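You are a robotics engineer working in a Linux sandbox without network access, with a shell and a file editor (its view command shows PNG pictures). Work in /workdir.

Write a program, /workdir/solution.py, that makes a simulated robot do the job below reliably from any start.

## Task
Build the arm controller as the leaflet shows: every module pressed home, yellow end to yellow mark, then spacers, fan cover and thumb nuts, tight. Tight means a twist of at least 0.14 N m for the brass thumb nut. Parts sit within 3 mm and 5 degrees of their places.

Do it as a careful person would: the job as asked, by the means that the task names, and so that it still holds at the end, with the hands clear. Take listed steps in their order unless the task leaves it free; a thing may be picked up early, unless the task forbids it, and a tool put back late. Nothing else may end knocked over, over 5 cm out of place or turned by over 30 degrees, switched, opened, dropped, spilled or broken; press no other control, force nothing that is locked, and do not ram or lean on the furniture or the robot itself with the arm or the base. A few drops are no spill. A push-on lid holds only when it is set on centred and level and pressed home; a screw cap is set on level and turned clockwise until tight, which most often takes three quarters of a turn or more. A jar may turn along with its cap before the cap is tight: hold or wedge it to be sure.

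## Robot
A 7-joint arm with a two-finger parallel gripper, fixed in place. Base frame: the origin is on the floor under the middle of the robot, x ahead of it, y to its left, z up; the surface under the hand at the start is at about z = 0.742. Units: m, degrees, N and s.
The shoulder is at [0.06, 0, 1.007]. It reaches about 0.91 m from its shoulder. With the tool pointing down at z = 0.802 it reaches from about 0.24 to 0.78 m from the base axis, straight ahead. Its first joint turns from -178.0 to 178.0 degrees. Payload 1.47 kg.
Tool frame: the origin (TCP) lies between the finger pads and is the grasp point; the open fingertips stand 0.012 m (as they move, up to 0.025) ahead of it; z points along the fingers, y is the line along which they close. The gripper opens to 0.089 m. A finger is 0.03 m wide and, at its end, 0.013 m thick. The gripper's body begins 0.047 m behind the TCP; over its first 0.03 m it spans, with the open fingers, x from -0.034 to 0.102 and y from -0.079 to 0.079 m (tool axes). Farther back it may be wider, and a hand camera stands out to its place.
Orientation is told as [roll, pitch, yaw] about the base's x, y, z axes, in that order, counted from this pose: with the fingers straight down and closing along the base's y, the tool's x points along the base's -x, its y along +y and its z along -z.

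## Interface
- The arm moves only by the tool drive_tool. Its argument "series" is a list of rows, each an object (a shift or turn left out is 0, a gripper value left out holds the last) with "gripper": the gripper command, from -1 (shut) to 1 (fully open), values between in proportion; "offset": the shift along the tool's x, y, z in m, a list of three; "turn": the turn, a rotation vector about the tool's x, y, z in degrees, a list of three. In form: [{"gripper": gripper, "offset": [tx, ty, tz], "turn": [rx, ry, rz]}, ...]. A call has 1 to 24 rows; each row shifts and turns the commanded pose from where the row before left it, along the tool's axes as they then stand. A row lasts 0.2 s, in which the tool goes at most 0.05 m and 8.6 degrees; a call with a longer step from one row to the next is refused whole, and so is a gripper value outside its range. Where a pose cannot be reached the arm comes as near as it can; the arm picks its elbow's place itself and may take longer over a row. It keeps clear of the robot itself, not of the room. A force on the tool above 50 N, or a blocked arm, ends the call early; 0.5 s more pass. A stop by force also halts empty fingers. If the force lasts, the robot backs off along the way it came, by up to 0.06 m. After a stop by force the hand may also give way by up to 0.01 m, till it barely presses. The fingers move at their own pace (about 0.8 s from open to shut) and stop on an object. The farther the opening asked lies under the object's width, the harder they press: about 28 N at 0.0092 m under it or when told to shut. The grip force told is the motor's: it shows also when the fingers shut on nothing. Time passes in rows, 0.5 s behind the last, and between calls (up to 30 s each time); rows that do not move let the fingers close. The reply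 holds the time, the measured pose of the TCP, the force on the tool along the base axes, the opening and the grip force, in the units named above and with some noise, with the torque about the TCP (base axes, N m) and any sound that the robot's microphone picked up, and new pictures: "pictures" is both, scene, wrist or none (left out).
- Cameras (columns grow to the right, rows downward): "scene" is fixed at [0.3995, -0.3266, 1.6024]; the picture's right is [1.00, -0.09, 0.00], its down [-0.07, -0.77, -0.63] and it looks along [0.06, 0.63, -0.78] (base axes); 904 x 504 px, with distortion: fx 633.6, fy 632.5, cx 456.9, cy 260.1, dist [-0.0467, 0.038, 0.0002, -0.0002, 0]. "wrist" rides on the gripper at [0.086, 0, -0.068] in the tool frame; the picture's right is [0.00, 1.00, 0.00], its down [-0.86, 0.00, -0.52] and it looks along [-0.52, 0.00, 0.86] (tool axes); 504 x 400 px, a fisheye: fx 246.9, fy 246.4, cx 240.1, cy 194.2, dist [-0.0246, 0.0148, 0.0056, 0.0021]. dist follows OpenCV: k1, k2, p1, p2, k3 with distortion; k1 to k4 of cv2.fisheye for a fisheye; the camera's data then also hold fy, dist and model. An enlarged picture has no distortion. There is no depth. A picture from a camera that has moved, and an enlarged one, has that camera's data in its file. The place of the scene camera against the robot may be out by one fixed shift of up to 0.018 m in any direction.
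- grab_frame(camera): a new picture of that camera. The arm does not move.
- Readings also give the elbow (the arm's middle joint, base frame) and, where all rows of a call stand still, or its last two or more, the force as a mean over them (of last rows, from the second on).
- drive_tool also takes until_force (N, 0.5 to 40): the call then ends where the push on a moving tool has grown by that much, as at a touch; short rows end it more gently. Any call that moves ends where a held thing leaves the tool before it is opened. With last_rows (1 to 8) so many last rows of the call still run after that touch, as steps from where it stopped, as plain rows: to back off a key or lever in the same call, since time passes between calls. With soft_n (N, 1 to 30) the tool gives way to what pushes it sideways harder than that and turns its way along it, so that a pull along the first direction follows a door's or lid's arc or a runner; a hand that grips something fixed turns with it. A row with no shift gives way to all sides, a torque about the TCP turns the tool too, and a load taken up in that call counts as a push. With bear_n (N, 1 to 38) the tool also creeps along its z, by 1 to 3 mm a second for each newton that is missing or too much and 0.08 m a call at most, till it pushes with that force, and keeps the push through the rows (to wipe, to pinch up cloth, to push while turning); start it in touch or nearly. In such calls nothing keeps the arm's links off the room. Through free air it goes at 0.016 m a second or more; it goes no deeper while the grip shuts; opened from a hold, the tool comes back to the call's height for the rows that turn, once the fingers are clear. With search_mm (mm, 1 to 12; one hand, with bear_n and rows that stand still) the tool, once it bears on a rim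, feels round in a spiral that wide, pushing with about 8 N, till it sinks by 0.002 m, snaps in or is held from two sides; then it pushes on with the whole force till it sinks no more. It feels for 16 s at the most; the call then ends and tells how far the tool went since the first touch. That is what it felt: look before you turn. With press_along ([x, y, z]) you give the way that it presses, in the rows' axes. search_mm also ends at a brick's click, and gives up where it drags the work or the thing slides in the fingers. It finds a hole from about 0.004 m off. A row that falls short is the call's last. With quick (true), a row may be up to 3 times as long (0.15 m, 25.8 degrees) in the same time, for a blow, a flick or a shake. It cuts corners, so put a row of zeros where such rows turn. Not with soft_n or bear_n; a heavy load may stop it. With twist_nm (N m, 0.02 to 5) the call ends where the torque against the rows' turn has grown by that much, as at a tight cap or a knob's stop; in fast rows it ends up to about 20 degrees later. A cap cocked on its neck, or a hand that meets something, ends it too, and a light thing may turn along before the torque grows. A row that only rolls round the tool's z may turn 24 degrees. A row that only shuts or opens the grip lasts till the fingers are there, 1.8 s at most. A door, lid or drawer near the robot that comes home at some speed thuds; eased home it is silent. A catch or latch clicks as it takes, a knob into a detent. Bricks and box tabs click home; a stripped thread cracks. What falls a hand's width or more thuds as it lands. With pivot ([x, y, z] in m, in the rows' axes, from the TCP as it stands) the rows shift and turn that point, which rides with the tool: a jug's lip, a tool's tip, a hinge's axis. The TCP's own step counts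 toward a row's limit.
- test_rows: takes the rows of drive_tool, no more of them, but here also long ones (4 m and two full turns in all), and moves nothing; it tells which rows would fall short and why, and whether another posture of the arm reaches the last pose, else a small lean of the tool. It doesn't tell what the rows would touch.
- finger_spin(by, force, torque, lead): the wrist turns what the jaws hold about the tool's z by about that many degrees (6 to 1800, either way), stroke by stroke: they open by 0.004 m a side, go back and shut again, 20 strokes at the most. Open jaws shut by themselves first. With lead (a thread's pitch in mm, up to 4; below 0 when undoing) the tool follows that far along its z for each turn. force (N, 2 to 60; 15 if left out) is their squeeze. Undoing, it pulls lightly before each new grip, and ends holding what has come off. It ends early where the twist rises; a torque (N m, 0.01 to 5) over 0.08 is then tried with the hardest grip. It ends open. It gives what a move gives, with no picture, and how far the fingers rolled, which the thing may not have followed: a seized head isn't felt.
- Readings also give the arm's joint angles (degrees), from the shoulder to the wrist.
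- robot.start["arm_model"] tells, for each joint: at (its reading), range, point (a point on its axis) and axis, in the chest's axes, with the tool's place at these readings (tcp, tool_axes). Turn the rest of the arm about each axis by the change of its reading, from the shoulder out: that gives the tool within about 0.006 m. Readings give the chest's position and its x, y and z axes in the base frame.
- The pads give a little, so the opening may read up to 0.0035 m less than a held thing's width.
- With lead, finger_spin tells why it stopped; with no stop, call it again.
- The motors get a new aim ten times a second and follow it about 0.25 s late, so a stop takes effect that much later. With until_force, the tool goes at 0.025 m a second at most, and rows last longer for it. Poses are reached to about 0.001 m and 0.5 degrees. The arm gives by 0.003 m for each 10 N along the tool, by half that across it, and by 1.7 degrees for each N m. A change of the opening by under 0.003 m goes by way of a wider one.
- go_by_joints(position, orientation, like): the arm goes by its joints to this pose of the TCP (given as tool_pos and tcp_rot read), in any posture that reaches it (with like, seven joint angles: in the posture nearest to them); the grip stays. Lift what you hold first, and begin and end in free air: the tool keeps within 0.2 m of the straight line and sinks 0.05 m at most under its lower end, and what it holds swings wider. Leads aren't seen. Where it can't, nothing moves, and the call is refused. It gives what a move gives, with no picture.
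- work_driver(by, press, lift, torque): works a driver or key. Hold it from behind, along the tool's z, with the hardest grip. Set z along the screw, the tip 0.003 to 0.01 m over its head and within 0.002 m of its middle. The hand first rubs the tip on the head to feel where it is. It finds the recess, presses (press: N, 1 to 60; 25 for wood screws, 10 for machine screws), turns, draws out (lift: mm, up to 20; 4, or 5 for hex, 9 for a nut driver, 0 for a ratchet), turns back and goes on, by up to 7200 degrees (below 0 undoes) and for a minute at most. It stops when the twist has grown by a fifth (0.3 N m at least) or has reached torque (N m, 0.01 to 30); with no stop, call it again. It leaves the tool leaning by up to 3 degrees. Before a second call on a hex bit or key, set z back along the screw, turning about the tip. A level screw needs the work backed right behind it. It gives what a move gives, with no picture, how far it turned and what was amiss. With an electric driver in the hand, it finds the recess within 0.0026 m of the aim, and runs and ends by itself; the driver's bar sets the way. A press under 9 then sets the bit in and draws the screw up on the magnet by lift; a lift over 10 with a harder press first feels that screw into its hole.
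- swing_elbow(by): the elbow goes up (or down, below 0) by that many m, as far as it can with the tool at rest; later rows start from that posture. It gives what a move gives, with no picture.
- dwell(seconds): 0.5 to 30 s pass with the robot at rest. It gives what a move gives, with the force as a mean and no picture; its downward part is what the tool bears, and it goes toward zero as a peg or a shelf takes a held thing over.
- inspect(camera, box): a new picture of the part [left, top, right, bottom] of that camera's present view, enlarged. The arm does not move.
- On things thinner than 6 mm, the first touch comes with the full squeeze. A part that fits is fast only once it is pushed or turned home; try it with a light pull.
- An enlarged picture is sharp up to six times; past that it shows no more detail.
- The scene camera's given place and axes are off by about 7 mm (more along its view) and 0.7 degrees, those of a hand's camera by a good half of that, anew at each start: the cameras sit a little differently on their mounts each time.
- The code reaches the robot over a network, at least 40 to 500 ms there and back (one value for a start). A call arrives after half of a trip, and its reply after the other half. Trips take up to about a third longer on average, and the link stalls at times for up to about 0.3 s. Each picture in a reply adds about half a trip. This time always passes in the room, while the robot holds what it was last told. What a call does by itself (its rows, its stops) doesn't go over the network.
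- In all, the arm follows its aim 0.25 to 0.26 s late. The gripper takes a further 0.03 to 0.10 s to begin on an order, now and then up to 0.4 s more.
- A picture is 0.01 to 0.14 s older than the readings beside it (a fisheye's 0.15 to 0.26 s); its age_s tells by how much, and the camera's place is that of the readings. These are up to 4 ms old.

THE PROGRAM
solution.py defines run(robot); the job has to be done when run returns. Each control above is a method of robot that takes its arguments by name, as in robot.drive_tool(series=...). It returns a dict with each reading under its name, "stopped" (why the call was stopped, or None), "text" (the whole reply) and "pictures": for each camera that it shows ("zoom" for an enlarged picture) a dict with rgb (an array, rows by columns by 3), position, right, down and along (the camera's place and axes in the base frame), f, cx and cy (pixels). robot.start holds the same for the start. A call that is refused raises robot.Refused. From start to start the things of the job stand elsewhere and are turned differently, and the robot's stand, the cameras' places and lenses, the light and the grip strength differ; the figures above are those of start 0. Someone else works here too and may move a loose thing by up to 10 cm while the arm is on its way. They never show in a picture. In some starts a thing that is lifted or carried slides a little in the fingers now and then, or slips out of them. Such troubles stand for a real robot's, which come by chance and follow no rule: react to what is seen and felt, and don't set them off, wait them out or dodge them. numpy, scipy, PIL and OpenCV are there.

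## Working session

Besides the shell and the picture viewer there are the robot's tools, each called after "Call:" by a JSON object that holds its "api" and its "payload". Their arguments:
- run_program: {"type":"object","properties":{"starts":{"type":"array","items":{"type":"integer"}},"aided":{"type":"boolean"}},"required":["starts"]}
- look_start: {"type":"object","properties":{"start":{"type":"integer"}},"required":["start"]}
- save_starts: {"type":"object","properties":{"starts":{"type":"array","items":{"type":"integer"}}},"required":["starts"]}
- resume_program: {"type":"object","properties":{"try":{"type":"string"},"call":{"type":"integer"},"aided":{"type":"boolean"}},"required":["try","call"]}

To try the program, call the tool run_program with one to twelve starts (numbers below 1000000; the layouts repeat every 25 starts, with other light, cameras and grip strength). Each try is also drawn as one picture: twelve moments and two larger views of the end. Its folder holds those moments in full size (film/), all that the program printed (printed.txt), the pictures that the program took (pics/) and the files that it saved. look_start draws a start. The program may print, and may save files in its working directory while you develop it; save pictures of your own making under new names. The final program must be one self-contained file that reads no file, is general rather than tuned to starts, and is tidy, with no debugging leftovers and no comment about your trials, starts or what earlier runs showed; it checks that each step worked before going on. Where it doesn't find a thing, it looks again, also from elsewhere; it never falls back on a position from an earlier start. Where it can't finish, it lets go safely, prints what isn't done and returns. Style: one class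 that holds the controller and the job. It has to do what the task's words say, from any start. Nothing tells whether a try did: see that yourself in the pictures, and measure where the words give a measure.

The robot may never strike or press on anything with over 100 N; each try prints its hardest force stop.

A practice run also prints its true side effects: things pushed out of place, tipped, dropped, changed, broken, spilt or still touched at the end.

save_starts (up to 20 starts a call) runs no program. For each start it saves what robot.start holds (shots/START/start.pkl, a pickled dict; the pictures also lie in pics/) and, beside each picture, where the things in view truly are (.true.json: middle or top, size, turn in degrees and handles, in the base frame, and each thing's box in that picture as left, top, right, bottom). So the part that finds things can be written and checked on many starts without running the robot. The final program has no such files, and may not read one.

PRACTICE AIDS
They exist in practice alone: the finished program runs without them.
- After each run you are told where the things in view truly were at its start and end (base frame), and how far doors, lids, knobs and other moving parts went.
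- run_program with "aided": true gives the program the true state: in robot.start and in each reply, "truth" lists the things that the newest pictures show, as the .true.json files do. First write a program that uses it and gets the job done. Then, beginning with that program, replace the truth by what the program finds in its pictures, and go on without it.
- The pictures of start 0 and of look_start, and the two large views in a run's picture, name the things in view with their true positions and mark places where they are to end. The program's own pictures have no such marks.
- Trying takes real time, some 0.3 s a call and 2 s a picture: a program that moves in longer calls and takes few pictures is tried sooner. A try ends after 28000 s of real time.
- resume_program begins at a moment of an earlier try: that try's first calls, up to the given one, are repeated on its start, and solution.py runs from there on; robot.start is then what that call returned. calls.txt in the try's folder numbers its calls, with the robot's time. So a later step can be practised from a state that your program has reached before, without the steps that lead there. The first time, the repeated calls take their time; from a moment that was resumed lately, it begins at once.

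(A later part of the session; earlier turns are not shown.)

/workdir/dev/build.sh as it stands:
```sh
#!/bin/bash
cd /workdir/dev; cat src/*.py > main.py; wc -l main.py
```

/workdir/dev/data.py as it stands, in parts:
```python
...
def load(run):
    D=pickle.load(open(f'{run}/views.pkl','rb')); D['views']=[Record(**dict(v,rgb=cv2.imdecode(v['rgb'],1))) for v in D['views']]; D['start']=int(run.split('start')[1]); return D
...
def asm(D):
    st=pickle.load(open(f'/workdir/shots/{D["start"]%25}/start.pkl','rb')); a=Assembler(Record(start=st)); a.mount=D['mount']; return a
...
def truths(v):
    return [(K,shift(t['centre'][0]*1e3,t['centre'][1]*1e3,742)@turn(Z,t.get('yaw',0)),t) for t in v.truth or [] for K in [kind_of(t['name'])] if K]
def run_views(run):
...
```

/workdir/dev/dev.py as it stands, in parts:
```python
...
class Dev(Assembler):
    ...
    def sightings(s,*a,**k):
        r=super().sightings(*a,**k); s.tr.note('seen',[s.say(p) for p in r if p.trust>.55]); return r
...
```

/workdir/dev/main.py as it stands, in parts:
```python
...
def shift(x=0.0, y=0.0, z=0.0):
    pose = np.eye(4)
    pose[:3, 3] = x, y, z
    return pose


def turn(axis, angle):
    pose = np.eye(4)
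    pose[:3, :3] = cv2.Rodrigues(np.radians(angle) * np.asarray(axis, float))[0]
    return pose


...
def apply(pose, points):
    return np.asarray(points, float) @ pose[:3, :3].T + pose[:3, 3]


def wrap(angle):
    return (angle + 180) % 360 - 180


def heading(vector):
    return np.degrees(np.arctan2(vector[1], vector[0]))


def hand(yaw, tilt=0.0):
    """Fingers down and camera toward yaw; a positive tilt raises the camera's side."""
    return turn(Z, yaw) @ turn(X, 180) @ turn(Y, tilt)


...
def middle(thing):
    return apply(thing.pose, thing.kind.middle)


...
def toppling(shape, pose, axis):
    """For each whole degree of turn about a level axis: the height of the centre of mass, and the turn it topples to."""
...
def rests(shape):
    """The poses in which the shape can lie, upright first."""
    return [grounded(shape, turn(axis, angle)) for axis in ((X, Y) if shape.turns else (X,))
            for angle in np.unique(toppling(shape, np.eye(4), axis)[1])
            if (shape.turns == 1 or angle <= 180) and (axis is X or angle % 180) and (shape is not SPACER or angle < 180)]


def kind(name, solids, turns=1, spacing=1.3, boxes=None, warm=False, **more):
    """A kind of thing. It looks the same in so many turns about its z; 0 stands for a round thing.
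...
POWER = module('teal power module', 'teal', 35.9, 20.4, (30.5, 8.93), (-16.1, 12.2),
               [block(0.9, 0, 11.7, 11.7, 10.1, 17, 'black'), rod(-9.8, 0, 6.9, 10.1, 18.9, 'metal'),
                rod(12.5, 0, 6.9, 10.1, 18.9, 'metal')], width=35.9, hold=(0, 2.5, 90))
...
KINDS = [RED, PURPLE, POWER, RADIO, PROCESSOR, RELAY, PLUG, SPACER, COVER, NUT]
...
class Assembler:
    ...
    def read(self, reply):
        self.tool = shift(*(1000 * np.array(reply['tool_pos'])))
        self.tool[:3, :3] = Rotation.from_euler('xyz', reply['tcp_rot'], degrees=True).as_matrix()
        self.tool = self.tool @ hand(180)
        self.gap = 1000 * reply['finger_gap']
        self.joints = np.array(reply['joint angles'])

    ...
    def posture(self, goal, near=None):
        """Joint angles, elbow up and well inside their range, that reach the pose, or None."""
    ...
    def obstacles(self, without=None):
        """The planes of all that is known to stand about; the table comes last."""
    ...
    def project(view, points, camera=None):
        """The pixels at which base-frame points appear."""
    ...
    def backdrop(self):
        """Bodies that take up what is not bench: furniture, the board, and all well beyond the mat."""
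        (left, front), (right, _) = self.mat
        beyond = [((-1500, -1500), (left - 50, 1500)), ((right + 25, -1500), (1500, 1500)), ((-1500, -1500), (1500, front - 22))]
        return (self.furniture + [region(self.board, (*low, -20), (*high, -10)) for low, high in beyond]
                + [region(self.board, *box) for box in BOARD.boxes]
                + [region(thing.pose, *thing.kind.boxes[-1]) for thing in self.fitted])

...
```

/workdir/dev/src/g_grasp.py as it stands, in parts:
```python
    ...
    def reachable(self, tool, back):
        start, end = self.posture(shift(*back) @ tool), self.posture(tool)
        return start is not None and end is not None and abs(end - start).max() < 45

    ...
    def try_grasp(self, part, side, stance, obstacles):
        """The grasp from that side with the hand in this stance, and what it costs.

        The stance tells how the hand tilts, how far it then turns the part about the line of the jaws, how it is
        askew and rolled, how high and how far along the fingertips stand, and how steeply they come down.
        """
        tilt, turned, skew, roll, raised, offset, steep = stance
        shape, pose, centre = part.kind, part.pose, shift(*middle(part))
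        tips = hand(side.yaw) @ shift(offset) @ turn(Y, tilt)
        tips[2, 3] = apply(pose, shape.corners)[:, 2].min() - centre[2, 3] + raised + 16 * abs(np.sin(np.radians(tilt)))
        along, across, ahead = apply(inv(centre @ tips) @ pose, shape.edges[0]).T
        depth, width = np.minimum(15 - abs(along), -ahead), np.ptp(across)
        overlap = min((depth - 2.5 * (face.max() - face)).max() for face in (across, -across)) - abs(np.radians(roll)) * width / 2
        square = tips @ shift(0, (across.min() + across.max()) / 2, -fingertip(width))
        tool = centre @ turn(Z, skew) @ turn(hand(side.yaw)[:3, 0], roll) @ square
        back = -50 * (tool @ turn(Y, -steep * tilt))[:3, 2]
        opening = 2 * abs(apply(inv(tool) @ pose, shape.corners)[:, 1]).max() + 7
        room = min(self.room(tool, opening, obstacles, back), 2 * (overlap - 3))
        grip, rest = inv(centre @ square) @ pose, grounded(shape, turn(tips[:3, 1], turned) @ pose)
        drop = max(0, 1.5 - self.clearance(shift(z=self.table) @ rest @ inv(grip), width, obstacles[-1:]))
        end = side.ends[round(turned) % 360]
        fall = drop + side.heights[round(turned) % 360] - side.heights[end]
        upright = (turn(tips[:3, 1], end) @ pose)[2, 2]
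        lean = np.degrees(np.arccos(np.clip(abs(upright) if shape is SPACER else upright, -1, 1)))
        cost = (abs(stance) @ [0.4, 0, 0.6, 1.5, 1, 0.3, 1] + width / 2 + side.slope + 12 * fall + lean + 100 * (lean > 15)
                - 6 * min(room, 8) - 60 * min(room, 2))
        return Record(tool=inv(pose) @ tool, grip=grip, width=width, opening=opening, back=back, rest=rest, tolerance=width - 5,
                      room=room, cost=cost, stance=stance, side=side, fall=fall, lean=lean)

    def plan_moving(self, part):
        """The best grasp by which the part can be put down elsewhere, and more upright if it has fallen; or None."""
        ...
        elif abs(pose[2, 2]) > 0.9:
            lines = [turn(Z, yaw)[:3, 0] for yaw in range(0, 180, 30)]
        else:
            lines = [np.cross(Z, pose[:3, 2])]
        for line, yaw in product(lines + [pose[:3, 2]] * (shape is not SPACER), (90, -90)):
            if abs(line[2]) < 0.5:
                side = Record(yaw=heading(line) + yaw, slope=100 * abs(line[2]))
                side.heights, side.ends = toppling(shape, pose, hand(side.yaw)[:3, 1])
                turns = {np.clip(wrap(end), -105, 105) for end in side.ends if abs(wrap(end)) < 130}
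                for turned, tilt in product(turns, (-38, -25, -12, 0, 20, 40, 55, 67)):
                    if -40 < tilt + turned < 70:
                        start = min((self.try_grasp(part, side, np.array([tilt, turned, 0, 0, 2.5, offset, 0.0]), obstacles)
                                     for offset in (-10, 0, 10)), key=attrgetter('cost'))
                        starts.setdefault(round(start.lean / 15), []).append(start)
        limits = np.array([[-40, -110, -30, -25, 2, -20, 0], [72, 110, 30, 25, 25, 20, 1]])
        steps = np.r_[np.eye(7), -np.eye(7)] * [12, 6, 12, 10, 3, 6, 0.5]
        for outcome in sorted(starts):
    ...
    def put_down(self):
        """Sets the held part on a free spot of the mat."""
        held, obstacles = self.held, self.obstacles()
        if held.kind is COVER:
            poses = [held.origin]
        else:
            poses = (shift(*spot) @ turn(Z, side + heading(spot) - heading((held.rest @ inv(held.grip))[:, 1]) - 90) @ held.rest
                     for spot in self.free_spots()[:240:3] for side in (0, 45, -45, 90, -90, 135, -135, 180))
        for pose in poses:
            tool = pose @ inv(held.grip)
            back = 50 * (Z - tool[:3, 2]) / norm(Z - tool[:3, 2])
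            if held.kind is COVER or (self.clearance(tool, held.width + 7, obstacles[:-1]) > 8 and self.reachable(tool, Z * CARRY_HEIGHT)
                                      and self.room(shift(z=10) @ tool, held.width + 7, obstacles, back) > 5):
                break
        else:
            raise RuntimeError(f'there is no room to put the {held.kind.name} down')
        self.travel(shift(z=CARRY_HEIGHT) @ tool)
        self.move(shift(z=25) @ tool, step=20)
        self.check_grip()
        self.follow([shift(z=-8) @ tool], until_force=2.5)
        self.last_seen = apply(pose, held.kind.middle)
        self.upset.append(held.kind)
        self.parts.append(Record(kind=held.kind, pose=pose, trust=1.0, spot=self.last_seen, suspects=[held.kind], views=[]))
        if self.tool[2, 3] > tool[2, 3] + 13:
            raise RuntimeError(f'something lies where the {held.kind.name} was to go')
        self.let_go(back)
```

```bash
cd /workdir; cat > tmp/p2.py <<'E'
import sys; sys.path.insert(0,'/workdir/dev')
from data import *
D=run_views('013_start0'); a=asm(D); a.mount=D['mount']; a.board=D['board']; a.table=a.board[2,3]-11; a.furniture=D['furniture']; a.mat=D['mat']
K=POWER; rest=rests(K)[1]; P=apply(a.board,(-200,-50,-11))
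for yaw in range(0,360,45):
    part=Record(kind=K,pose=shift(*P)@turn(Z,yaw)@rest,trust=1); a.parts=[part]; p=a.plan_moving(part)
    print(yaw,round(norm(P[:2])),p.stance.round(0),'room%.1f fall%.1f lean%.0f cost%.0f'%(p.room,p.fall,p.lean,p.cost),round(wrap(p.side.yaw-heading(P))))
for r in (400,450,500,550,600):
  print(r,[(t,[y for y in range(-180,180,30) if a.posture(turn(Z,20)@shift(r,0,770)@hand(y,t)) is None]) for t in (-38,67)])
E
python tmp/p2.py
```

```text
0 469 [-40.  87.   0.   0.   2.   0.   0.] room8.2 fall3.3 lean0 cost-92 -140
45 469 [-32. 100.   0.   0.   2.   6.   0.] room3.3 fall2.7 lean0 cost-73 -95
90 469 [ 55. -96. -12.   0.   2.   0.   0.] room5.6 fall3.0 lean0 cost-68 130
135 469 [-40.  87.   0.   0.   2.   0.   0.] room8.2 fall3.3 lean0 cost-92 -5
180 469 [-40.  87.   0.   0.   2.   0.   0.] room8.2 fall3.3 lean0 cost-92 40
225 469 [-40.  87.   0.   0.   2.   0.   0.] room8.2 fall3.3 lean0 cost-92 85
270 469 [-40.  87.   0.   0.   2.   0.   0.] room8.2 fall3.3 lean0 cost-92 130
315 469 [-38. 106.   0.   0.   2.   6.   0.] room2.4 fall2.1 lean0 cost-72 175
400 [(-38, [-180, -150]), (67, [-180, -150, -60, -30, 0, 30, 60, 90, 150])]
450 [(-38, [-180]), (67, [-180, -150, -60, -30, 0, 30, 60, 150])]
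500 [(-38, [-180]), (67, [-180, -30, 0, 30])]
550 [(-38, [-180]), (67, [-180, -150, -30, 0, 30, 150])]
600 [(-38, [-180]), (67, [-180, -150, -120, -30, 30, 150])]
```

```bash
cd /workdir; cat > tmp/p2.py <<'E'
import sys; sys.path.insert(0,'/workdir/dev')
from data import *
D=run_views('013_start0'); a=asm(D); a.mount=D['mount']; a.board=D['board']; a.table=a.board[2,3]-11; a.furniture=D['furniture']; a.mat=D['mat']
rng=np.random.default_rng(1); K=POWER
for rest in rests(K)[1:6]:
    P=apply(a.board,(rng.choice([-1,1])*rng.uniform(160,280),rng.uniform(-120,100),-11))
    part=Record(kind=K,pose=shift(*P)@turn(Z,rng.uniform(0,360))@rest,trust=1); a.parts=[part]
    up=part.pose[:3,2]; print(round(norm(P[:2])),round(wrap(heading(up)-heading(P))),apply(inv(a.board),P))
    ob=a.obstacles(part)
    side=Record(yaw=heading(up),slope=0); side.heights,side.ends=toppling(K,part.pose,hand(side.yaw)[:3,1])
    for sy in (0,180):
      side=Record(yaw=heading(up)+sy,slope=0); side.heights,side.ends=toppling(K,part.pose,hand(side.yaw)[:3,1])
      p=a.try_grasp(part,side,np.array([-38,105,0,0,2.5,3,0.]),ob); print('   room%.1f fall%.1f lean%.0f cost%.0f'%(p.room,p.fall,p.lean,p.cost), a.reachable(part.pose@p.tool,p.back))
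E
python tmp/p2.py
```

```text
444 -168 [-274.06  -88.28  -11.  ]
   room-4.3 fall4.7 lean0 cost378 False
   room-6.7 fall5.0 lean122 cost760 True
608 -161 [197.42 -26.87 -11.  ]
   room5.8 fall4.3 lean0 cost-66 True
   room-21.4 fall5.2 lean122 cost1737 False
409 127 [-225.95 -113.94  -11.  ]
   room-1.0 fall6.2 lean122 cost402 True
   room-1.0 fall6.2 lean122 cost402 True
474 -39 [-224.58  -47.46  -11.  ]
   room5.8 fall4.3 lean0 cost-66 True
   room-11.9 fall5.2 lean122 cost1105 True
430 -177 [-214.42  -90.51  -11.  ]
   room-14.2 fall4.7 lean0 cost1029 False
   room-6.7 fall5.0 lean122 cost760 True
```

```bash
cd /workdir; python - <<'E'
p='dev/src/g_grasp.py'; s=open(p).read()
s=s.replace("if abs(wrap(end)) < 130}","if abs(wrap(end)) < 145}")
s=s.replace('''            poses = (shift(*spot) @ turn(Z, side + heading(spot) - heading((held.rest @ inv(held.grip))[:, 1]) - 90) @ held.rest
''','''            outward = heading(held.rest[:3, 2] + 0.2 * np.cross(Z, (held.rest @ inv(held.grip))[:3, 1]))
            poses = (shift(*spot) @ turn(Z, heading(spot) - outward + side) @ held.rest
''')
s=s.replace('''        end = side.ends[round(turned) % 360]
''','''        short, end, over = side.ends[(round(turned) + np.array([-9, 0, 9])) % 360]
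''').replace("+ lean + 100 * (lean > 15)\n                - 6","+ lean + 100 * (lean > 15)\n                + 30 * (short != over) - 6")
open(p,'w').write(s)
E
dev/build.sh; python tmp/p1.py 1 | head -5 | sed 's/\.0,/,/g'; cat > solution.py <<'E'
import sys; sys.path.insert(0,'/workdir/dev')
from dev import run
E
cat > tmp/t5.py <<'E'
import os; os.environ['OMP_NUM_THREADS']=os.environ['OPENBLAS_NUM_THREADS']='1'
import sys; sys.path.insert(0,'/workdir/dev')
from data import *
import collections
R=collections.defaultdict(list)
for run in sorted(glob.glob('/workdir/runs/014*'))[int(sys.argv[1])::2]:
    D=run_views(run); a=asm(D); a.mount=D['mount']; a.board=D['board']; a.table=a.board[2,3]-11; a.furniture=D['furniture']; a.mat=D['mat']
    for v in D['views']:
        if v.caller[1]!='look_over': continue
        F=a.sightings(v,KINDS,a.backdrop())
        for K,T,t in truths(v):
            px=a.project(v,T[:3,3]+Z*10)/v.rgb.shape[1::-1]
            if t.get('tilt',0)>5 or (px<.12).any() or (px>.88).any() or t['centre'][2]>.77: continue
            f=min(F,key=lambda f:norm(middle(f)[:2]-T[:2,3]),default=None)
            if f is None or f.kind is not K or norm(middle(f)[:2]-T[:2,3])>4: R[K.name].append(-1); print('miss',run[-7:],v.call,K.name,f and (f.kind.name,round(f.trust,2),round(norm(middle(f)[:2]-T[:2,3])))); continue
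            dy=abs(wrap(heading(f.pose[:,0])-t['yaw']))
            if K.turns==1 and dy>10: print('yaw',run[-7:],v.call,K.name,dy,f.trust,f.marked)
            R[K.name].append(f.trust)
for k,v in R.items(): print(k,len(v),np.sort(v)[:6].round(2),np.median(v).round(2))
E
(python tmp/t5.py 0 > tmp/o0 2>&1 & python tmp/t5.py 1 > tmp/o1 2>&1; wait); cat tmp/o0 tmp/o1
```

```text
1346 main.py
teal pow lean122 xz0.0 r444 ([55, -93, -3, 0, 3, 1, 1.0], 'room6.4 w35.9 fall3.1 lean0 cost-75') 0.9s
teal pow lean141 xz0.0 r608 ([-38, 102, 0, 0, 2, 3, 0.0], 'room6.3 w35.9 fall3.7 lean0 cost-48') 1.1s
teal pow lean180 xz0.0 r409 ([-38, 108, 6, 0, 2, 3, 0.0], 'room7.3 w20.4 fall0.0 lean73 cost42') 1.1s
teal pow lean141 xz0.0 r474 ([-38, 102, 3, 0, 2, 3, 0.0], 'room6.6 w35.9 fall3.7 lean0 cost-48') 0.9s
teal pow lean122 xz0.0 r430 ([0, 0, 0, 0, 2, 0, 0.0], 'room8.9 w35.9 fall0.0 lean122 cost74') 1.4s
spacer 21 [1.06 1.15 1.19 1.23 1.23 1.25] 1.3
fan cover 3 [1.14 1.16 1.19] 1.16
orange relay 20 [0.98 1.03 1.07 1.11 1.11 1.19] 1.25
blue processor 7 [1.19 1.22 1.22 1.23 1.24 1.26] 1.23
green plug 14 [1.02 1.03 1.05 1.06 1.06 1.1 ] 1.13
red driver 13 [1.02 1.03 1.12 1.13 1.13 1.16] 1.17
purple driver 16 [0.97 1.02 1.06 1.11 1.12 1.14] 1.14
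black radio module 10 [0.91 0.99 1.06 1.07 1.17 1.18] 1.17
teal power module 8 [0.81 0.9  0.94 1.   1.03 1.04] 1.01
miss start35 21 spacer ('red driver', np.float64(0.0), 16)
spacer 21 [-1.    1.01  1.15  1.19  1.22  1.28] 1.35
fan cover 4 [1.14 1.2  1.21 1.3 ] 1.21
teal power module 11 [1.01 1.03 1.03 1.04 1.04 1.05] 1.05
green plug 17 [0.97 0.99 1.09 1.1  1.13 1.16] 1.17
purple driver 19 [0.91 0.99 1.   1.06 1.1  1.1 ] 1.13
orange relay 19 [0.84 1.04 1.15 1.15 1.19 1.2 ] 1.26
black radio module 7 [0.99 1.08 1.08 1.12 1.14 1.21] 1.12
red driver 22 [0.98 1.01 1.04 1.04 1.05 1.1 ] 1.12
blue processor 10 [1.12 1.17 1.18 1.21 1.21 1.24] 1.23Traceback (most recent call last):
  File "/workdir/tmp/p1.py", line 12, in <module>
    print(K.name[:8],'lean%.0f'%np.degrees(np.arccos(rest[2,2].clip(-1,1))),'xz%.1f'%rest[2,0],'r%.0f'%norm(P[:2]),p and (p.stance.round(0).tolist(),'room%.1f w%.1f fall%.1f lean%.0f cost%.0f'%(p.room,p.width,p.fall,p.lean,p.cost)),'%.1fs'%(time.time()-t),flush=True)
    ~~~~~^^^^^^^^^^^^^^^^^^^^^^^^^^^^^^^^^^^^^^^^^^^^^^^^^^^^^^^^^^^^^^^^^^^^^^^^^^^^^^^^^^^^^^^^^^^^^^^^^^^^^^^^^^^^^^^^^^^^^^^^^^^^^^^^^^^^^^^^^^^^^^^^^^^^^^^^^^^^^^^^^^^^^^^^^^^^^^^^^^^^^^^^^^^^^^^^^^^^^^^^^^^^^^^^^^^^^^^^^^^^^^^^^^^^^^^^^^^^^^^^^^^^^^^^^^^^^^^^^^
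BrokenPipeError: [Errno 32] Broken pipe
Exception ignored on flushing sys.stdout:
BrokenPipeError: [Errno 32] Broken pipe
```

Call:
{"api": "run_program", "payload": {"starts": [50,26,27,53,30,36]}}

```text
start 50: the program ran to its end; ended at 833 s after 509 calls; force stops 0; side effects: none; picture: runs/015_start50/film.png
truly, at the start (base frame, m): white cover spacer middle [0.571, 0.302, 0.758], turned 101.0 degrees; white cover spacer middle [0.387, 0.527, 0.758], turned 164.0 degrees; white cover spacer middle [0.619, 0.315, 0.758], turned -155.0 degrees; white cover spacer middle [0.431, 0.666, 0.758], turned -51.0 degrees; clear fan cover middle [0.286, 0.375, 0.753], turned 44.0 degrees; red driver module middle [0.661, 0.272, 0.753], turned 0.0 degrees; purple driver module middle [0.594, 0.148, 0.753], turned -98.0 degrees; purple driver module middle [0.615, 0.046, 0.753], turned -176.0 degrees; red driver module middle [0.797, 0.217, 0.753], turned 71.0 degrees; blue processor stick middle [0.368, 0.201, 0.749], turned -57.0 degrees; black radio module middle [0.689, 0.01, 0.749], turned 8.0 degrees; teal power module middle [0.718, 0.186, 0.752], turned -141.0 degrees; orange relay middle [0.313, 0.263, 0.753], turned -139.0 degrees; orange relay middle [0.672, 0.09, 0.753], turned -127.0 degrees; green terminal plug middle [0.479, 0.407, 0.752], turned 36.0 degrees; green terminal plug middle [0.484, 0.054, 0.752], turned -63.0 degrees
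truly, at the end (base frame, m): white cover spacer middle [0.571, 0.302, 0.758], turned 101.0 degrees; white cover spacer middle [0.387, 0.527, 0.758], turned 164.0 degrees; white cover spacer middle [0.619, 0.315, 0.758], turned -155.0 degrees; white cover spacer middle [0.431, 0.666, 0.758], turned -51.0 degrees; clear fan cover middle [0.286, 0.375, 0.753], turned 44.0 degrees; red driver module middle [0.469, 0.315, 0.767], turned -45.0 degrees; purple driver module middle [0.493, 0.291, 0.767], turned -45.0 degrees; purple driver module middle [0.517, 0.267, 0.767], turned -45.0 degrees; red driver module middle [0.541, 0.243, 0.767], turned -45.0 degrees; blue processor stick middle [0.441, 0.288, 0.763], turned -45.0 degrees; black radio module middle [0.479, 0.249, 0.763], turned -45.0 degrees; teal power module middle [0.516, 0.212, 0.765], turned -45.0 degrees; orange relay middle [0.462, 0.21, 0.766], turned 135.0 degrees; orange relay middle [0.543, 0.179, 0.762], turned -32.0 degrees; green terminal plug middle [0.479, 0.407, 0.752], turned 36.0 degrees; green terminal plug middle [0.484, 0.054, 0.752], turned -63.0 degrees
Trying again: a move ended early: stopped in row 15: the held thing left the tool; the commanded pose is now the measured one.
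ENDED 8 LookupError('no orange relay was found')
done 8 t None cpu 59

start 26: the program ran to its end; ended at 603 s after 393 calls; force stops 0; side effects: none; picture: runs/015_start26/film.png
truly, at the start (base frame, m): white cover spacer middle [0.366, 0.202, 0.758], turned -129.0 degrees; white cover spacer middle [0.311, 0.595, 0.758], turned -64.0 degrees; white cover spacer middle [0.266, 0.281, 0.758], turned 71.0 degrees; white cover spacer middle [0.224, 0.54, 0.758], turned -11.0 degrees; clear fan cover middle [0.271, 0.426, 0.753], turned 45.0 degrees; red driver module middle [0.334, 0.22, 0.753], turned -54.0 degrees; purple driver module middle [0.73, 0.145, 0.753], turned 133.0 degrees; purple driver module middle [0.663, 0.08, 0.753], turned -160.0 degrees; red driver module middle [0.473, 0.099, 0.753], turned 104.0 degrees; blue processor stick middle [0.699, 0.22, 0.749], turned -65.0 degrees; black radio module middle [0.627, 0.175, 0.749], turned 19.0 degrees; teal power module middle [0.562, 0.205, 0.752], turned 127.0 degrees; orange relay middle [0.525, 0.021, 0.753], turned 42.0 degrees; orange relay middle [0.608, 0.304, 0.753], turned 22.0 degrees; green terminal plug middle [0.605, 0.232, 0.752], turned 177.0 degrees; brass thumb nut middle [0.417, 0.142, 0.748], turned 13.0 degrees
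truly, at the end (base frame, m): white cover spacer middle [0.366, 0.202, 0.758], turned -129.0 degrees; white cover spacer middle [0.311, 0.595, 0.758], turned -64.0 degrees; white cover spacer middle [0.266, 0.281, 0.758], turned 71.0 degrees; white cover spacer middle [0.224, 0.54, 0.758], turned -11.0 degrees; clear fan cover middle [0.271, 0.426, 0.753], turned 45.0 degrees; red driver module middle [0.433, 0.35, 0.767], turned -45.0 degrees; purple driver module middle [0.482, 0.302, 0.767], turned -45.0 degrees; purple driver module middle [0.457, 0.326, 0.767], turned -45.0 degrees; red driver module middle [0.506, 0.278, 0.767], turned -45.0 degrees; blue processor stick middle [0.405, 0.323, 0.763], turned -45.0 degrees; black radio module middle [0.444, 0.284, 0.763], turned -45.0 degrees; teal power module middle [0.481, 0.247, 0.765], turned -45.0 degrees; orange relay middle [0.451, 0.221, 0.766], turned 135.0 degrees; orange relay middle [0.427, 0.245, 0.766], turned -45.0 degrees; green terminal plug middle [0.845, 0.318, 0.753], turned -102.0 degrees; green terminal plug middle [0.377, 0.295, 0.765], turned 135.0 degrees
Trying again: the fingers did not close on the green plug as they should.
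Trying again: there is no way to grasp the green plug.
Trying again: there is no way to grasp the green plug.
Trying again: there is no way to grasp the green plug.
Trying again: there is no way to grasp the green plug.
Trying again: there is no way to grasp the green plug.
Trying again: there is no way to grasp the green plug.
Trying again: there is no way to grasp the green plug.
Trying again: there is no way to grasp the green plug.
Trying again: there is no way to grasp the green plug.
ENDED 10 LookupError('the green plug could not be fitted')
done 10 t None cpu 81

start 27: the program ran to its end; ended at 1547 s after 631 calls; force stops 0; side effects: none; picture: runs/015_start27/film.png
truly, at the start (base frame, m): white cover spacer middle [0.538, -0.027, 0.758], turned 38.0 degrees; white cover spacer middle [0.383, 0.064, 0.758], turned 22.0 degrees; white cover spacer middle [0.328, -0.087, 0.758], turned 117.0 degrees; white cover spacer middle [0.519, 0.231, 0.758], turned -180.0 degrees; clear fan cover middle [0.374, 0.167, 0.753], turned 4.0 degrees; red driver module middle [0.396, -0.275, 0.753], turned -107.0 degrees; purple driver module middle [0.608, -0.304, 0.753], turned -164.0 degrees; purple driver module middle [0.546, -0.26, 0.753], turned 70.0 degrees; red driver module middle [0.387, -0.358, 0.753], turned -111.0 degrees; blue processor stick middle [0.5, -0.359, 0.749], turned 23.0 degrees; black radio module middle [0.315, -0.201, 0.749], turned 88.0 degrees; teal power module middle [0.268, -0.123, 0.752], turned 146.0 degrees; orange relay middle [0.427, -0.228, 0.753], turned 27.0 degrees; orange relay middle [0.304, -0.278, 0.753], turned 38.0 degrees; green terminal plug middle [0.276, -0.37, 0.752], turned 141.0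 degrees; green terminal plug middle [0.31, 0.011, 0.752], turned 95.0 degrees
truly, at the end (base frame, m): white cover spacer middle [0.476, -0.148, 0.769], turned -11.0 degrees; white cover spacer middle [0.36, -0.148, 0.769], turned 12.0 degrees; white cover spacer middle [0.476, 0.028, 0.769], turned 167.0 degrees; white cover spacer middle [0.36, 0.027, 0.769], turned -131.0 degrees; clear fan cover middle [0.418, -0.061, 0.796], turned -90.0 degrees; red driver module middle [0.454, -0.009, 0.767], turned -90.0 degrees; purple driver module middle [0.454, -0.077, 0.767], turned -90.0 degrees; purple driver module middle [0.454, -0.043, 0.767], turned -90.0 degrees; red driver module middle [0.454, -0.111, 0.767], turned -90.0 degrees; blue processor stick middle [0.415, -0.008, 0.764], turned -90.0 degrees; black radio module middle [0.415, -0.063, 0.763], turned -90.0 degrees; teal power module middle [0.415, -0.115, 0.765], turned -90.0 degrees; orange relay middle [0.375, -0.078, 0.766], turned 90.0 degrees; orange relay middle [0.375, -0.112, 0.766], turned 90.0 degrees; green terminal plug middle [0.375, -0.042, 0.765], turned -90.0 degrees; green terminal plug middle [0.375, -0.008, 0.765], turned 90.0 degrees
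ENDED 20 ValueError('call stack is not deep enough')
done 20 t None cpu 40

start 53: the program ran to its end; ended at 1554 s after 656 calls; force stops 0; side effects: none; picture: runs/015_start53/film.png
truly, at the start (base frame, m): white cover spacer middle [0.427, 0.515, 0.758], turned -87.0 degrees; white cover spacer middle [0.52, 0.396, 0.758], turned -70.0 degrees; white cover spacer middle [0.325, 0.345, 0.758], turned -179.0 degrees; white cover spacer middle [0.445, 0.454, 0.758], turned 81.0 degrees; clear fan cover middle [0.257, 0.452, 0.753], turned 34.0 degrees; red driver module middle [0.649, 0.198, 0.753], turned -160.0 degrees; purple driver module middle [0.61, 0.234, 0.753], turned 165.0 degrees; purple driver module middle [0.581, 0.109, 0.753], turned -59.0 degrees; red driver module middle [0.755, 0.247, 0.753], turned 63.0 degrees; blue processor stick middle [0.724, 0.13, 0.749], turned -116.0 degrees; black radio module middle [0.525, 0.188, 0.749], turned 63.0 degrees; teal power module middle [0.376, 0.171, 0.752], turned -172.0 degrees; orange relay middle [0.622, 0.314, 0.753], turned -21.0 degrees; orange relay middle [0.706, 0.193, 0.753], turned 118.0 degrees; green terminal plug middle [0.439, 0.147, 0.752], turned -124.0 degrees; green terminal plug middle [0.301, 0.266, 0.752], turned 112.0 degrees
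truly, at the end (base frame, m): white cover spacer middle [0.341, 0.31, 0.769], turned -52.0 degrees; white cover spacer middle [0.423, 0.392, 0.769], turned -54.0 degrees; white cover spacer middle [0.548, 0.267, 0.769], turned 174.0 degrees; white cover spacer middle [0.465, 0.186, 0.769], turned 136.0 degrees; clear fan cover middle [0.444, 0.289, 0.796], turned -45.0 degrees; red driver module middle [0.434, 0.35, 0.767], turned -45.0 degrees; purple driver module middle [0.458, 0.326, 0.767], turned -45.0 degrees; purple driver module middle [0.482, 0.302, 0.767], turned -45.0 degrees; red driver module middle [0.505, 0.278, 0.767], turned -45.0 degrees; blue processor stick middle [0.405, 0.323, 0.763], turned -46.0 degrees; black radio module middle [0.444, 0.284, 0.763], turned -45.0 degrees; teal power module middle [0.481, 0.247, 0.765], turned -45.0 degrees; orange relay middle [0.426, 0.246, 0.766], turned 135.0 degrees; orange relay middle [0.451, 0.221, 0.766], turned 135.0 degrees; green terminal plug middle [0.377, 0.295, 0.765], turned -45.0 degrees; green terminal plug middle [0.401, 0.271, 0.765], turned 135.0 degrees
ENDED 20 ValueError('call stack is not deep enough')
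done 20 t None cpu 40

start 30: the program ran to its end; ended at 1405 s after 577 calls; force stops 0; side effects: none; picture: runs/015_start30/film.png
truly, at the start (base frame, m): white cover spacer middle [0.468, 0.363, 0.758], turned -162.0 degrees; white cover spacer middle [0.339, 0.504, 0.758], turned -15.0 degrees; white cover spacer middle [0.392, 0.622, 0.758], turned -94.0 degrees; white cover spacer middle [0.521, 0.106, 0.758], turned 104.0 degrees; clear fan cover middle [0.223, 0.412, 0.753], turned 60.0 degrees; red driver module middle [0.707, 0.182, 0.753], turned -39.0 degrees; purple driver module middle [0.522, 0.285, 0.753], turned 176.0 degrees; purple driver module middle [0.638, 0.15, 0.753], turned 100.0 degrees; red driver module middle [0.646, 0.236, 0.753], turned 108.0 degrees; blue processor stick middle [0.582, 0.112, 0.749], turned 135.0 degrees; black radio module middle [0.494, 0.163, 0.749], turned -129.0 degrees; teal power module middle [0.363, 0.168, 0.752], turned -81.0 degrees; orange relay middle [0.552, 0.077, 0.753], turned 10.0 degrees; orange relay middle [0.52, 0.032, 0.753], turned -57.0 degrees; green terminal plug middle [0.477, 0.015, 0.752], turned 133.0 degrees; green terminal plug middle [0.249, 0.225, 0.752], turned 19.0 degrees
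truly, at the end (base frame, m): white cover spacer middle [0.387, 0.356, 0.769], turned 154.0 degrees; white cover spacer middle [0.43, 0.15, 0.769], turned -119.0 degrees; white cover spacer middle [0.306, 0.275, 0.769], turned -176.0 degrees; white cover spacer middle [0.512, 0.232, 0.769], turned 99.0 degrees; clear fan cover middle [0.41, 0.253, 0.796], turned -45.0 degrees; red driver module middle [0.47, 0.242, 0.767], turned -45.0 degrees; purple driver module middle [0.422, 0.291, 0.767], turned -45.0 degrees; purple driver module middle [0.446, 0.267, 0.767], turned -45.0 degrees; red driver module middle [0.398, 0.315, 0.767], turned -45.0 degrees; blue processor stick middle [0.37, 0.288, 0.763], turned -45.0 degrees; black radio module middle [0.409, 0.249, 0.763], turned -45.0 degrees; teal power module middle [0.446, 0.212, 0.765], turned -45.0 degrees; orange relay middle [0.391, 0.21, 0.766], turned -45.0 degrees; orange relay middle [0.415, 0.186, 0.766], turned -45.0 degrees; green terminal plug middle [0.365, 0.236, 0.765], turned 135.0 degrees; green terminal plug middle [0.342, 0.259, 0.765], turned -45.0 degrees
ENDED 20 ValueError('call stack is not deep enough')
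done 20 t None cpu 46

start 36: the program ran to its end; ended at 1324 s after 660 calls; force stops 0; side effects: none; picture: runs/015_start36/film.png
truly, at the start (base frame, m): white cover spacer middle [0.422, 0.53, 0.758], turned -171.0 degrees; white cover spacer middle [0.438, 0.59, 0.758], turned 102.0 degrees; white cover spacer middle [0.16, 0.574, 0.749], turned -135.0 degrees; white cover spacer middle [0.331, 0.647, 0.758], turned -99.0 degrees; clear fan cover middle [0.265, 0.504, 0.753], turned 47.0 degrees; red driver module middle [0.664, 0.208, 0.753], turned 42.0 degrees; purple driver module middle [0.523, 0.159, 0.753], turned 123.0 degrees; purple driver module middle [0.617, 0.117, 0.753], turned 39.0 degrees; red driver module middle [0.612, 0.33, 0.753], turned 43.0 degrees; blue processor stick middle [0.37, 0.281, 0.749], turned -88.0 degrees; black radio module middle [0.551, 0.117, 0.749], turned 117.0 degrees; teal power module middle [0.549, 0.196, 0.752], turned 160.0 degrees; orange relay middle [0.445, 0.198, 0.753], turned -83.0 degrees; orange relay middle [0.587, 0.163, 0.753], turned -84.0 degrees; green terminal plug middle [0.536, 0.422, 0.752], turned -23.0 degrees; green terminal plug middle [0.677, 0.268, 0.752], turned -8.0 degrees
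truly, at the end (base frame, m): white cover spacer middle [0.422, 0.463, 0.769], turned -93.0 degrees; white cover spacer middle [0.548, 0.338, 0.769], turned 36.0 degrees; white cover spacer middle [0.34, 0.381, 0.769], turned 111.0 degrees; white cover spacer middle [0.465, 0.256, 0.769], turned 150.0 degrees; clear fan cover middle [0.444, 0.36, 0.796], turned -45.0 degrees; red driver module middle [0.506, 0.348, 0.766], turned -45.0 degrees; purple driver module middle [0.457, 0.397, 0.767], turned -45.0 degrees; purple driver module middle [0.482, 0.373, 0.767], turned -45.0 degrees; red driver module middle [0.433, 0.421, 0.766], turned -45.0 degrees; blue processor stick middle [0.405, 0.394, 0.763], turned -45.0 degrees; black radio module middle [0.444, 0.355, 0.763], turned -45.0 degrees; teal power module middle [0.481, 0.318, 0.765], turned -45.0 degrees; orange relay middle [0.426, 0.316, 0.766], turned -45.0 degrees; orange relay middle [0.45, 0.292, 0.766], turned -45.0 degrees; green terminal plug middle [0.377, 0.366, 0.765], turned -45.0 degrees; green terminal plug middle [0.401, 0.342, 0.765], turned -45.0 degrees
Trying again: the spacer has slipped.
ENDED 18 AttributeError("'NoneType' object has no attribute 'grip'")
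done 18 t 1324.1 cpu 46
```

```bash
cd /workdir; grep -n -B14 -A22 '!!!!!' runs/015_start50/trace.txt | cut -c1-230 | head -60
```

```text
359-# seen ['orange re@[252.0, 21.0] y99 m0.84 t1.22']
360-248 go_by_joints  t413.2 [672.2, 90.4, 827.2] [-0.1, -0.1, -126.3] gap 22.4
361-249 drive series=1 g=25.4 t414.3 [672.4, 90.2, 828.1] [0.0, 0.0, -126.4] gap 25.5
362-250 dwell  t415.6 [672.4, 90.2, 828.0] [0.0, 0.0, -126.4] gap 25.5
363-251 inspect box=[153, 121, 310, 278]
364-# fit pick orange relay q0.84 [0.01, 0.18, -0.33, -0.0, -0.0, -0.47]
365-# support 0.85
366-# support 0.96
367-252 drive series=1 t417.5 [671.6, 89.0, 802.8] [0.0, 0.0, -126.9] gap 25.5
368-253 drive series=3 until_force=5 t419.8 [672.7, 88.5, 778.0] [0.0, 0.0, -126.9] gap 25.5
369-254 drive series=2 until_force=5 t421.0 [671.8, 90.8, 777.2] [0.0, 0.1, -126.9] gap 25.5
370-255 drive series=1 g=0.0 t422.5 [671.8, 90.7, 777.2] [0.0, 0.1, -126.9] gap 15.5
371-256 drive series=4 t424.1 [671.4, 91.8, 841.1] [-0.1, 0.0, -126.9] gap 15.5
372-257 drive series=15 t428.3 [489.1, 184.9, 844.1] [0.1, -0.3, -46.4] gap 0.0 STOP stopped in row 15: the held thing left the tool
373:# !!!!! a move ended early: stopped in row 15: the held thing left the tool; the commanded pose is now the measured one
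374-# ===== 8 orange relay
375-258 go_by_joints  t431.5 [427.9, 164.1, 991.5] [0.1, 10.1, -156.6] gap 0.0
376-259 dwell  t432.9 [427.5, 164.2, 991.2] [0.1, 10.1, -156.5] gap 0.0
377-260 inspect box=[140, 14, 338, 212]
378-# seen ['thumb nut@[28.0, -126.0] y42 m0.85 t1.27', 'green plu@[144.0, -137.0] y162 m0.86 t1.31', 'spacer@[30.0, 100.0] y46 m0.91 t1.38']
379-261 go_by_joints  t435.2 [426.2, 125.3, 991.3] [0.0, 10.2, -161.7] gap 0.0
380-262 dwell  t436.6 [426.7, 125.2, 991.3] [0.1, 10.1, -161.7] gap 0.0
381-263 inspect box=[140, 13, 338, 211]
382-# seen ['thumb nut@[29.0, -127.0] y45 m0.83 t1.25', 'green plu@[144.0, -138.0] y163 m0.81 t1.24']
383-264 go_by_joints  t440.1 [550.1, 238.0, 991.0] [0.0, 9.9, -154.7] gap 0.0
384-265 dwell  t441.5 [550.1, 238.1, 990.9] [0.0, 9.9, -154.7] gap 0.0
385-266 inspect box=[139, 12, 338, 211]
386-# seen ['spacer@[30.0, 99.0] y41 m0.92 t1.42', 'spacer@[55.0, 142.0] y49 m0.99 t1.49']
387-267 go_by_joints  t444.9 [315.1, 225.2, 991.0] [0.2, 10.0, -139.5] gap 0.0
388-268 dwell  t446.2 [315.2, 225.2, 991.3] [0.2, 10.1, -139.5] gap 0.0
389-269 inspect box=[139, 14, 337, 212]
390-# seen ['thumb nut@[28.0, -127.0] y42 m0.91 t1.41', 'fan cover@[-223.0, -50.0] y89 m0.74 t1.19']
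391-270 go_by_joints  t449.7 [252.2, 171.9, 869.6] [0.0, 10.1, -82.9] gap 0.0
392-271 dwell  t451.1 [252.4, 171.7, 870.0] [0.0, 10.1, -83.0] gap 0.0
393-272 inspect box=[150, 24, 327, 201]
394-# seen []
395-273 go_by_joints  t455.0 [436.3, 344.9, 991.1] [-0.2, 10.1, -138.1] gap 0.0
```

```bash
cd /workdir; awk '/===== 10/{c++} c>=1 && c<=2' runs/015_start26/trace.txt | cut -c1-230 | head -50; echo; grep -B14 -A3 '!!!!!' runs/015_start36/trace.txt | cut -c1-200; tail -32 runs/015_start36/trace.txt | cut -c1-200
```

```text
# ===== 10 green plug
314 go_by_joints  t457.8 [377.4, 295.5, 864.4] [-0.2, -0.1, 135.0] gap 22.0
315 go_by_joints  t461.7 [801.9, 202.4, 874.5] [0.2, 25.1, -114.6] gap 22.0
316 go_by_joints  t462.6 [801.6, 202.9, 851.6] [0.3, 25.1, -114.6] gap 22.0
317 dwell  t463.7 [801.5, 203.1, 850.2] [0.2, 25.0, -114.6] gap 22.0
318 inspect box=[151, 24, 328, 201]
# seen ['green plu@[277.0, 281.0] y173 m0.68 t1.13']
# moving green plu@[277.0, 281.0] y173 m0.68 t1.13 ([64.0, 0.0, 27.0, 0.0, 2.0, -2.0, 0.0], 'room', 5, 'w', 21, 'fall', np.float64(0.0), 'lean', 0)
319 go_by_joints  t470.6 [809.9, 227.3, 791.0] [0.5, 63.8, -114.2] gap 22.0 cpu4.8
320 drive series=1 g=32.1 t471.7 [809.9, 227.2, 790.9] [0.5, 63.8, -114.3] gap 31.8
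321 dwell  t472.8 [809.9, 227.2, 791.0] [0.5, 63.8, -114.3] gap 31.8
322 inspect box=[166, 120, 318, 273]
# fit pick green plug q0.73 [-0.04, -0.07, 0.03, -0.0, 0.0, 0.17]
# support 0.98
# support 0.79
323 drive series=1 t474.1 [818.3, 247.4, 780.9] [0.4, 63.8, -114.2] gap 31.8
324 drive series=3 until_force=5 t476.2 [827.8, 268.4, 769.7] [0.5, 63.8, -114.3] gap 31.8
325 drive series=1 g=0.0 t477.4 [827.7, 268.4, 769.6] [0.4, 63.8, -114.3] gap 0.0
326 drive series=1 g=7.0 t478.5 [827.8, 268.4, 769.6] [0.4, 63.8, -114.3] gap 7.9
327 drive series=4 t479.9 [809.7, 228.0, 791.7] [0.5, 63.9, -114.3] gap 7.9
# !!!!! the fingers did not close on the green plug as they should
328 drive series=3 until_force=20 t482.6 [809.7, 227.5, 841.2] [0.4, 63.8, -114.3] gap 7.9
# ===== 10 green plug
329 go_by_joints  t485.7 [691.3, 189.6, 966.1] [0.0, 25.2, -163.0] gap 7.9
330 dwell  t486.8 [691.4, 190.0, 966.1] [-0.1, 25.2, -163.0] gap 7.9
331 inspect box=[142, 14, 340, 212]
# seen ['green plu@[262.0, 304.0] y124 m0.79 t1.23']
332 go_by_joints  t490.1 [801.2, 210.4, 822.1] [-0.2, 40.0, -112.8] gap 7.9
333 dwell  t491.2 [801.1, 209.7, 821.8] [-0.2, 39.9, -112.9] gap 7.9
334 inspect box=[152, 23, 330, 201]
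# seen ['green plu@[262.0, 304.0] y123 m0.71 t1.17']
335 go_by_joints  t492.8 [789.1, 226.7, 786.8] [-0.1, 45.1, -123.2] gap 7.9
336 dwell  t493.9 [788.8, 227.1, 786.2] [-0.2, 45.0, -123.2] gap 7.9
337 inspect box=[162, 35, 317, 189]
# studied green plu@[262.0, 305.0] y123 t1.14 q0.87 z-0.1 ['gree']
# moving green plu@[262.0, 305.0] y123 t1.14 None
# !!!!! there is no way to grasp the green plug
338 drive series=3 until_force=20 t502.3 [787.8, 228.1, 841.5] [-0.2, 45.0, -123.1] gap 7.9 cpu5.3

481 drive series=1 g=21.0 t650.2 [181.2, 552.8, 820.1] [0.1, -22.1, 134.8] gap 20.7
482 dwell  t651.3 [181.2, 552.9, 820.1] [0.1, -22.1, 134.9] gap 20.7
483 inspect box=[164, 124, 317, 276]
# fit pick spacer q0.71 [-0.33, 0.74, 0.06, 0.89, 0.38, -3.23]
# support 0.82
# support 0.96
484 drive series=1 t652.2 [176.2, 558.8, 799.1] [3.7, -22.9, 133.8] gap 20.7
485 drive series=3 until_force=5 t654.2 [168.5, 566.8, 774.8] [3.7, -22.9, 133.8] gap 20.7
486 drive series=2 until_force=5 t655.1 [169.8, 566.4, 772.6] [3.7, -22.9, 133.8] gap 20.7
487 drive series=1 g=0.0 t656.3 [169.8, 566.5, 772.8] [3.7, -22.9, 133.8] gap 13.9
488 drive series=4 t657.9 [180.8, 553.5, 838.6] [3.7, -22.9, 133.8] gap 13.9
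489 drive series=24 t663.5 [480.5, 291.7, 835.0] [-50.1, 27.6, -122.8] gap 13.9
490 drive series=9 t665.8 [537.0, 173.7, 835.6] [-0.3, 67.9, -70.0] gap 13.9
491 drive series=2 t666.8 [537.3, 172.5, 795.3] [-0.2, 68.1, -69.8] gap 0.0
# !!!!! the spacer has slipped
492 drive series=3 until_force=20 t667.6 [536.9, 172.6, 795.2] [-0.3, 68.0, -69.9] gap 0.0 STOP stopped in row 1: the held thing left the tool
# ===== 14 spacer
493 go_by_joints  t671.2 [474.5, 149.1, 989.0] [0.0, 9.9, -160.0] gap 0.0
# Traceback (most recent call last):
  File "/workdir/dev/dev.py", line 41, in screw_on
    try: return super().screw_on(seat)
                ~~~~~~~~~~~~~~~~^^^^^^
  File "/workdir/dev/main.py", line 1287, in screw_on
    raise LookupError('a nut did not come tight')
LookupError: a nut did not come tight

During handling of the above exception, another exception occurred:

Traceback (most recent call last):
  File "/workdir/dev/dev.py", line 59, in run
    try: a.work()
         ~~~~~~^^
  File "/workdir/dev/main.py", line 1340, in work
    self.assemble()
    ~~~~~~~~~~~~~^^
  File "/workdir/dev/main.py", line 1332, in assemble
    self.fit_part(shape, self.board @ shift(*place))
    ~~~~~~~~~~~~~^^^^^^^^^^^^^^^^^^^^^^^^^^^^^^^^^^^
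  File "/workdir/dev/dev.py", line 33, in fit_part
    try: return super().fit_part(shape,seat)
                ~~~~~~~~~~~~~~~~^^^^^^^^^^^^
  File "/workdir/dev/main.py", line 1300, in fit_part
    self.screw_on(seat)
    ~~~~~~~~~~~~~^^^^^^
  File "/workdir/dev/dev.py", line 42, in screw_on
    finally: s.tr.note('screwed',f((s.tool@s.held.grip)[:3,3]-seat[:3,3],2))
                                           ^^^^^^^^^^^
AttributeError: 'NoneType' object has no attribute 'grip'

# real 1688 cpu 46
```

```bash
cd /workdir; tail -60 runs/015_start36/trace.txt | head -32| cut -c1-240; python - <<'E'
import pickle
L=pickle.load(open('runs/015_start36/log.pkl','rb'))
for e in L[-6:-2]: print(e['text'][:900]); print()
E
```

```text
638 drive series=2 until_force=5 t1123.8 [571.0, 238.1, 770.9] [0.2, -0.1, 165.3] gap 31.4
639 drive series=1 g=0.0 t1125.0 [571.0, 238.1, 770.8] [0.2, -0.1, 165.3] gap 21.7
640 drive series=4 t1126.3 [569.9, 236.2, 836.2] [0.2, -0.1, 165.3] gap 21.7
641 drive series=22 t1131.4 [465.0, 256.4, 844.7] [0.0, 0.1, -30.2] gap 21.7
642 dwell  t1132.5 [465.0, 256.5, 844.7] [0.0, 0.1, -30.3] gap 21.7
643 inspect box=[175, 191, 306, 322]
# fit measure_grip thumb nut q0.60 [0.26, -0.18, -0.16, 0.14, -0.83, 0.04]
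# fit measure_grip thumb nut q0.40 [-0.59, -0.28, 1.2, -0.67, 2.5, -0.02]
# fit measure_grip thumb nut q0.34 [-0.17, -0.06, 0.63, -0.14, 0.82, 0.01]
# fit measure_grip thumb nut q0.29 [-0.18, -0.0, -0.44, -0.48, 1.93, -0.0]
644 drive series=1 until_force=2.5 t1134.0 [465.6, 255.6, 825.0] [-0.1, 0.1, -30.3] gap 21.7
645 drive series=2 until_force=5 t1135.0 [464.4, 256.1, 826.2] [-0.1, 0.1, -30.3] gap 21.7
646 drive series=2 until_force=5 t1136.0 [465.9, 256.5, 824.8] [-0.1, 0.1, -30.3] gap 21.7
647 drive series=2 until_force=5 t1137.0 [465.6, 256.3, 824.8] [-0.1, 0.1, -30.3] gap 21.7
648 drive series=2 until_force=5 t1138.0 [464.8, 256.8, 825.8] [-0.1, 0.1, -30.3] gap 21.7
649 drive series=2 until_force=5 t1138.9 [463.9, 256.4, 825.0] [0.0, 0.0, -30.2] gap 21.0
650 drive series=2 until_force=5 t1139.9 [465.0, 255.7, 824.9] [0.0, 0.1, -30.2] gap 21.0 F[-0.1, 2.8, -0.1]
# miss [-0.08, -0.37, 8.76]
651 drive series=1 until_force=2 t1141.0 [465.3, 256.0, 823.3] [-0.1, 0.2, -30.3] gap 21.0 STOP stopped in row 1: the force on the tool changed by as much as was asked
652 drive series=17 bear_n=3 t1144.9 [465.2, 255.9, 822.6] [-0.2, 0.0, 74.7] gap 21.0 F[-3.9, 1.7, 2.4]
653 drive series=1 until_force=2.5 t1145.8 [465.2, 255.9, 822.6] [-0.2, -0.1, 74.6] gap 21.0 STOP stopped in row 1: the force on the tool changed by as much as was asked
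654 drive series=1 until_force=4 t1146.6 [465.2, 255.9, 822.6] [-0.2, -0.1, 75.1] gap 21.0
655 finger_spin by=1440 force=20 torque=0.22 lead=1 t1214.2 [465.3, 256.2, 820.6] [0.2, -0.7, 54.5] gap 32.3 ['fingers rolled: 1100.0', 'strokes: 7']
656 finger_spin by=1440 force=20 torque=0.22 lead=1 t1278.1 [464.9, 255.7, 819.2] [-0.6, -0.2, -176.6] gap 32.7 STOP the twist at the wrist rose to the torque asked for ['fingers rolled: 825.0', 'strokes: 7']
657 finger_spin by=1440 force=20 torque=0.22 lead=1 t1290.7 [464.8, 256.0, 819.2] [-0.5, -0.2, 157.3] gap 33.1 STOP the twist at the wrist rose to the torque asked for ['fingers rolled: 21.0', 'strokes: 2']
658 finger_spin by=1440 force=20 torque=0.22 lead=1 t1301.8 [464.5, 256.1, 819.2] [-0.4, -0.1, 155.9] gap 32.3 STOP the twist at the wrist rose to the torque asked for ['fingers rolled: 1.0', 'strokes: 2']
659 finger_spin by=1440 force=20 torque=0.22 lead=1 t1312.6 [464.3, 256.3, 819.3] [-0.3, -0.1, 155.8] gap 32.3 STOP the twist at the wrist rose to the torque asked for ['fingers rolled: 1.0', 'strokes: 2']
660 finger_spin by=1440 force=20 torque=0.22 lead=1 t1324.1 [464.4, 256.2, 819.3] [-0.2, 0.0, 154.8] gap 32.3 STOP the twist at the wrist rose to the torque asked for ['fingers rolled: 0.0', 'strokes: 2']
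# Traceback (most recent call last):
  File "/workdir/dev/dev.py", line 41, in screw_on
    try: return super().screw_on(seat)
                ~~~~~~~~~~~~~~~~^^^^^^
t: 1214.2
tool_pos: [0.4653, 0.2562, 0.8206]
tcp_rot: [0.2, -0.7, 54.5]
wrist_force: [-0.4, 0.1, -0.1]
mean force: [-0.14, 0.04, 0.0]
moment: [-0.01, -0.01, 0.03]
finger_gap: 0.0323
gripper_force: 0.0
joint angles: [37.5, 13.9, -5.5, 126.1, 2.7, 39.5, 155.6]
elbow: [0.1616, 0.0708, 1.2789]
chest position: [0.0001, -0.0, 1.007]
chest axes: [[1.0, 0.0, 0.0], [0.0, 1.0, 0.0], [0.0, 0.0, 1.0]]
fingers rolled: 1100.0
strokes: 7

t: 1278.1
tool_pos: [0.4649, 0.2557, 0.8192]
tcp_rot: [-0.6, -0.2, -176.6]
wrist_force: [0.0, -0.3, 0.0]
mean force: [-0.05, -0.17, -0.17]
moment: [0.01, 0.01, -0.02]
finger_gap: 0.0327
gripper_force: 0.1
joint angles: [21.4, 14.4, 10.9, 125.8, -3.2, 40.0, 30.9]
elbow: [0.1706, 0.0539, 1.2785]
chest position: [0.0001, -0.0, 1.007]
chest axes: [[1.0, 0.0, 0.0], [0.0, 1.0, 0.0], [0.0, 0.0, 1.0]]
fingers rolled: 825.0
strokes: 7
stopped: the twist at the wrist rose to the torque asked for

t: 1290.7
tool_pos: [0.4648, 0.256, 0.8192]
tcp_rot: [-0.5, -0.2, 157.3]
wrist_force: [0.4, 0.5, 0.5]
mean force: [-0.01, 0.07, 0.04]
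moment: [0.0, 0.01, 0.0]
finger_gap: 0.0331
gripper_force: 0.1
joint angles: [24.8, 14.2, 7.5, 126.0, -2.2, 39.6, 56.5]
elbow: [0.1671, 0.0542, 1.278]
chest position: [0.0001, -0.0, 1.007]
chest axes: [[1.0, 0.0, 0.0], [0.0, 1.0, 0.0], [0.0, 0.0, 1.0]]
fingers rolled: 21.0
strokes: 2
stopped: the twist at the wrist rose to the torque asked for

t: 1301.8
tool_pos: [0.4645, 0.2561, 0.8192]
tcp_rot: [-0.4, -0.1, 155.9]
wrist_force: [-0.6, 0.1, -0.1]
mean force: [0.0, -0.3, 0.23]
moment: [-0.01, -0.02, 0.01]
finger_gap: 0.0323
gripper_force: 0.1
joint angles: [25.1, 14.2, 7.3, 125.9, -2.3, 39.7, 58.0]
elbow: [0.168, 0.0584, 1.2797]
chest position: [0.0001, -0.0, 1.007]
chest axes: [[1.0, 0.0, 0.0], [0.0, 1.0, 0.0], [0.0, 0.0, 1.0]]
fingers rolled: 1.0
strokes: 2
stopped: the twist at the wrist rose to the torque asked for
```

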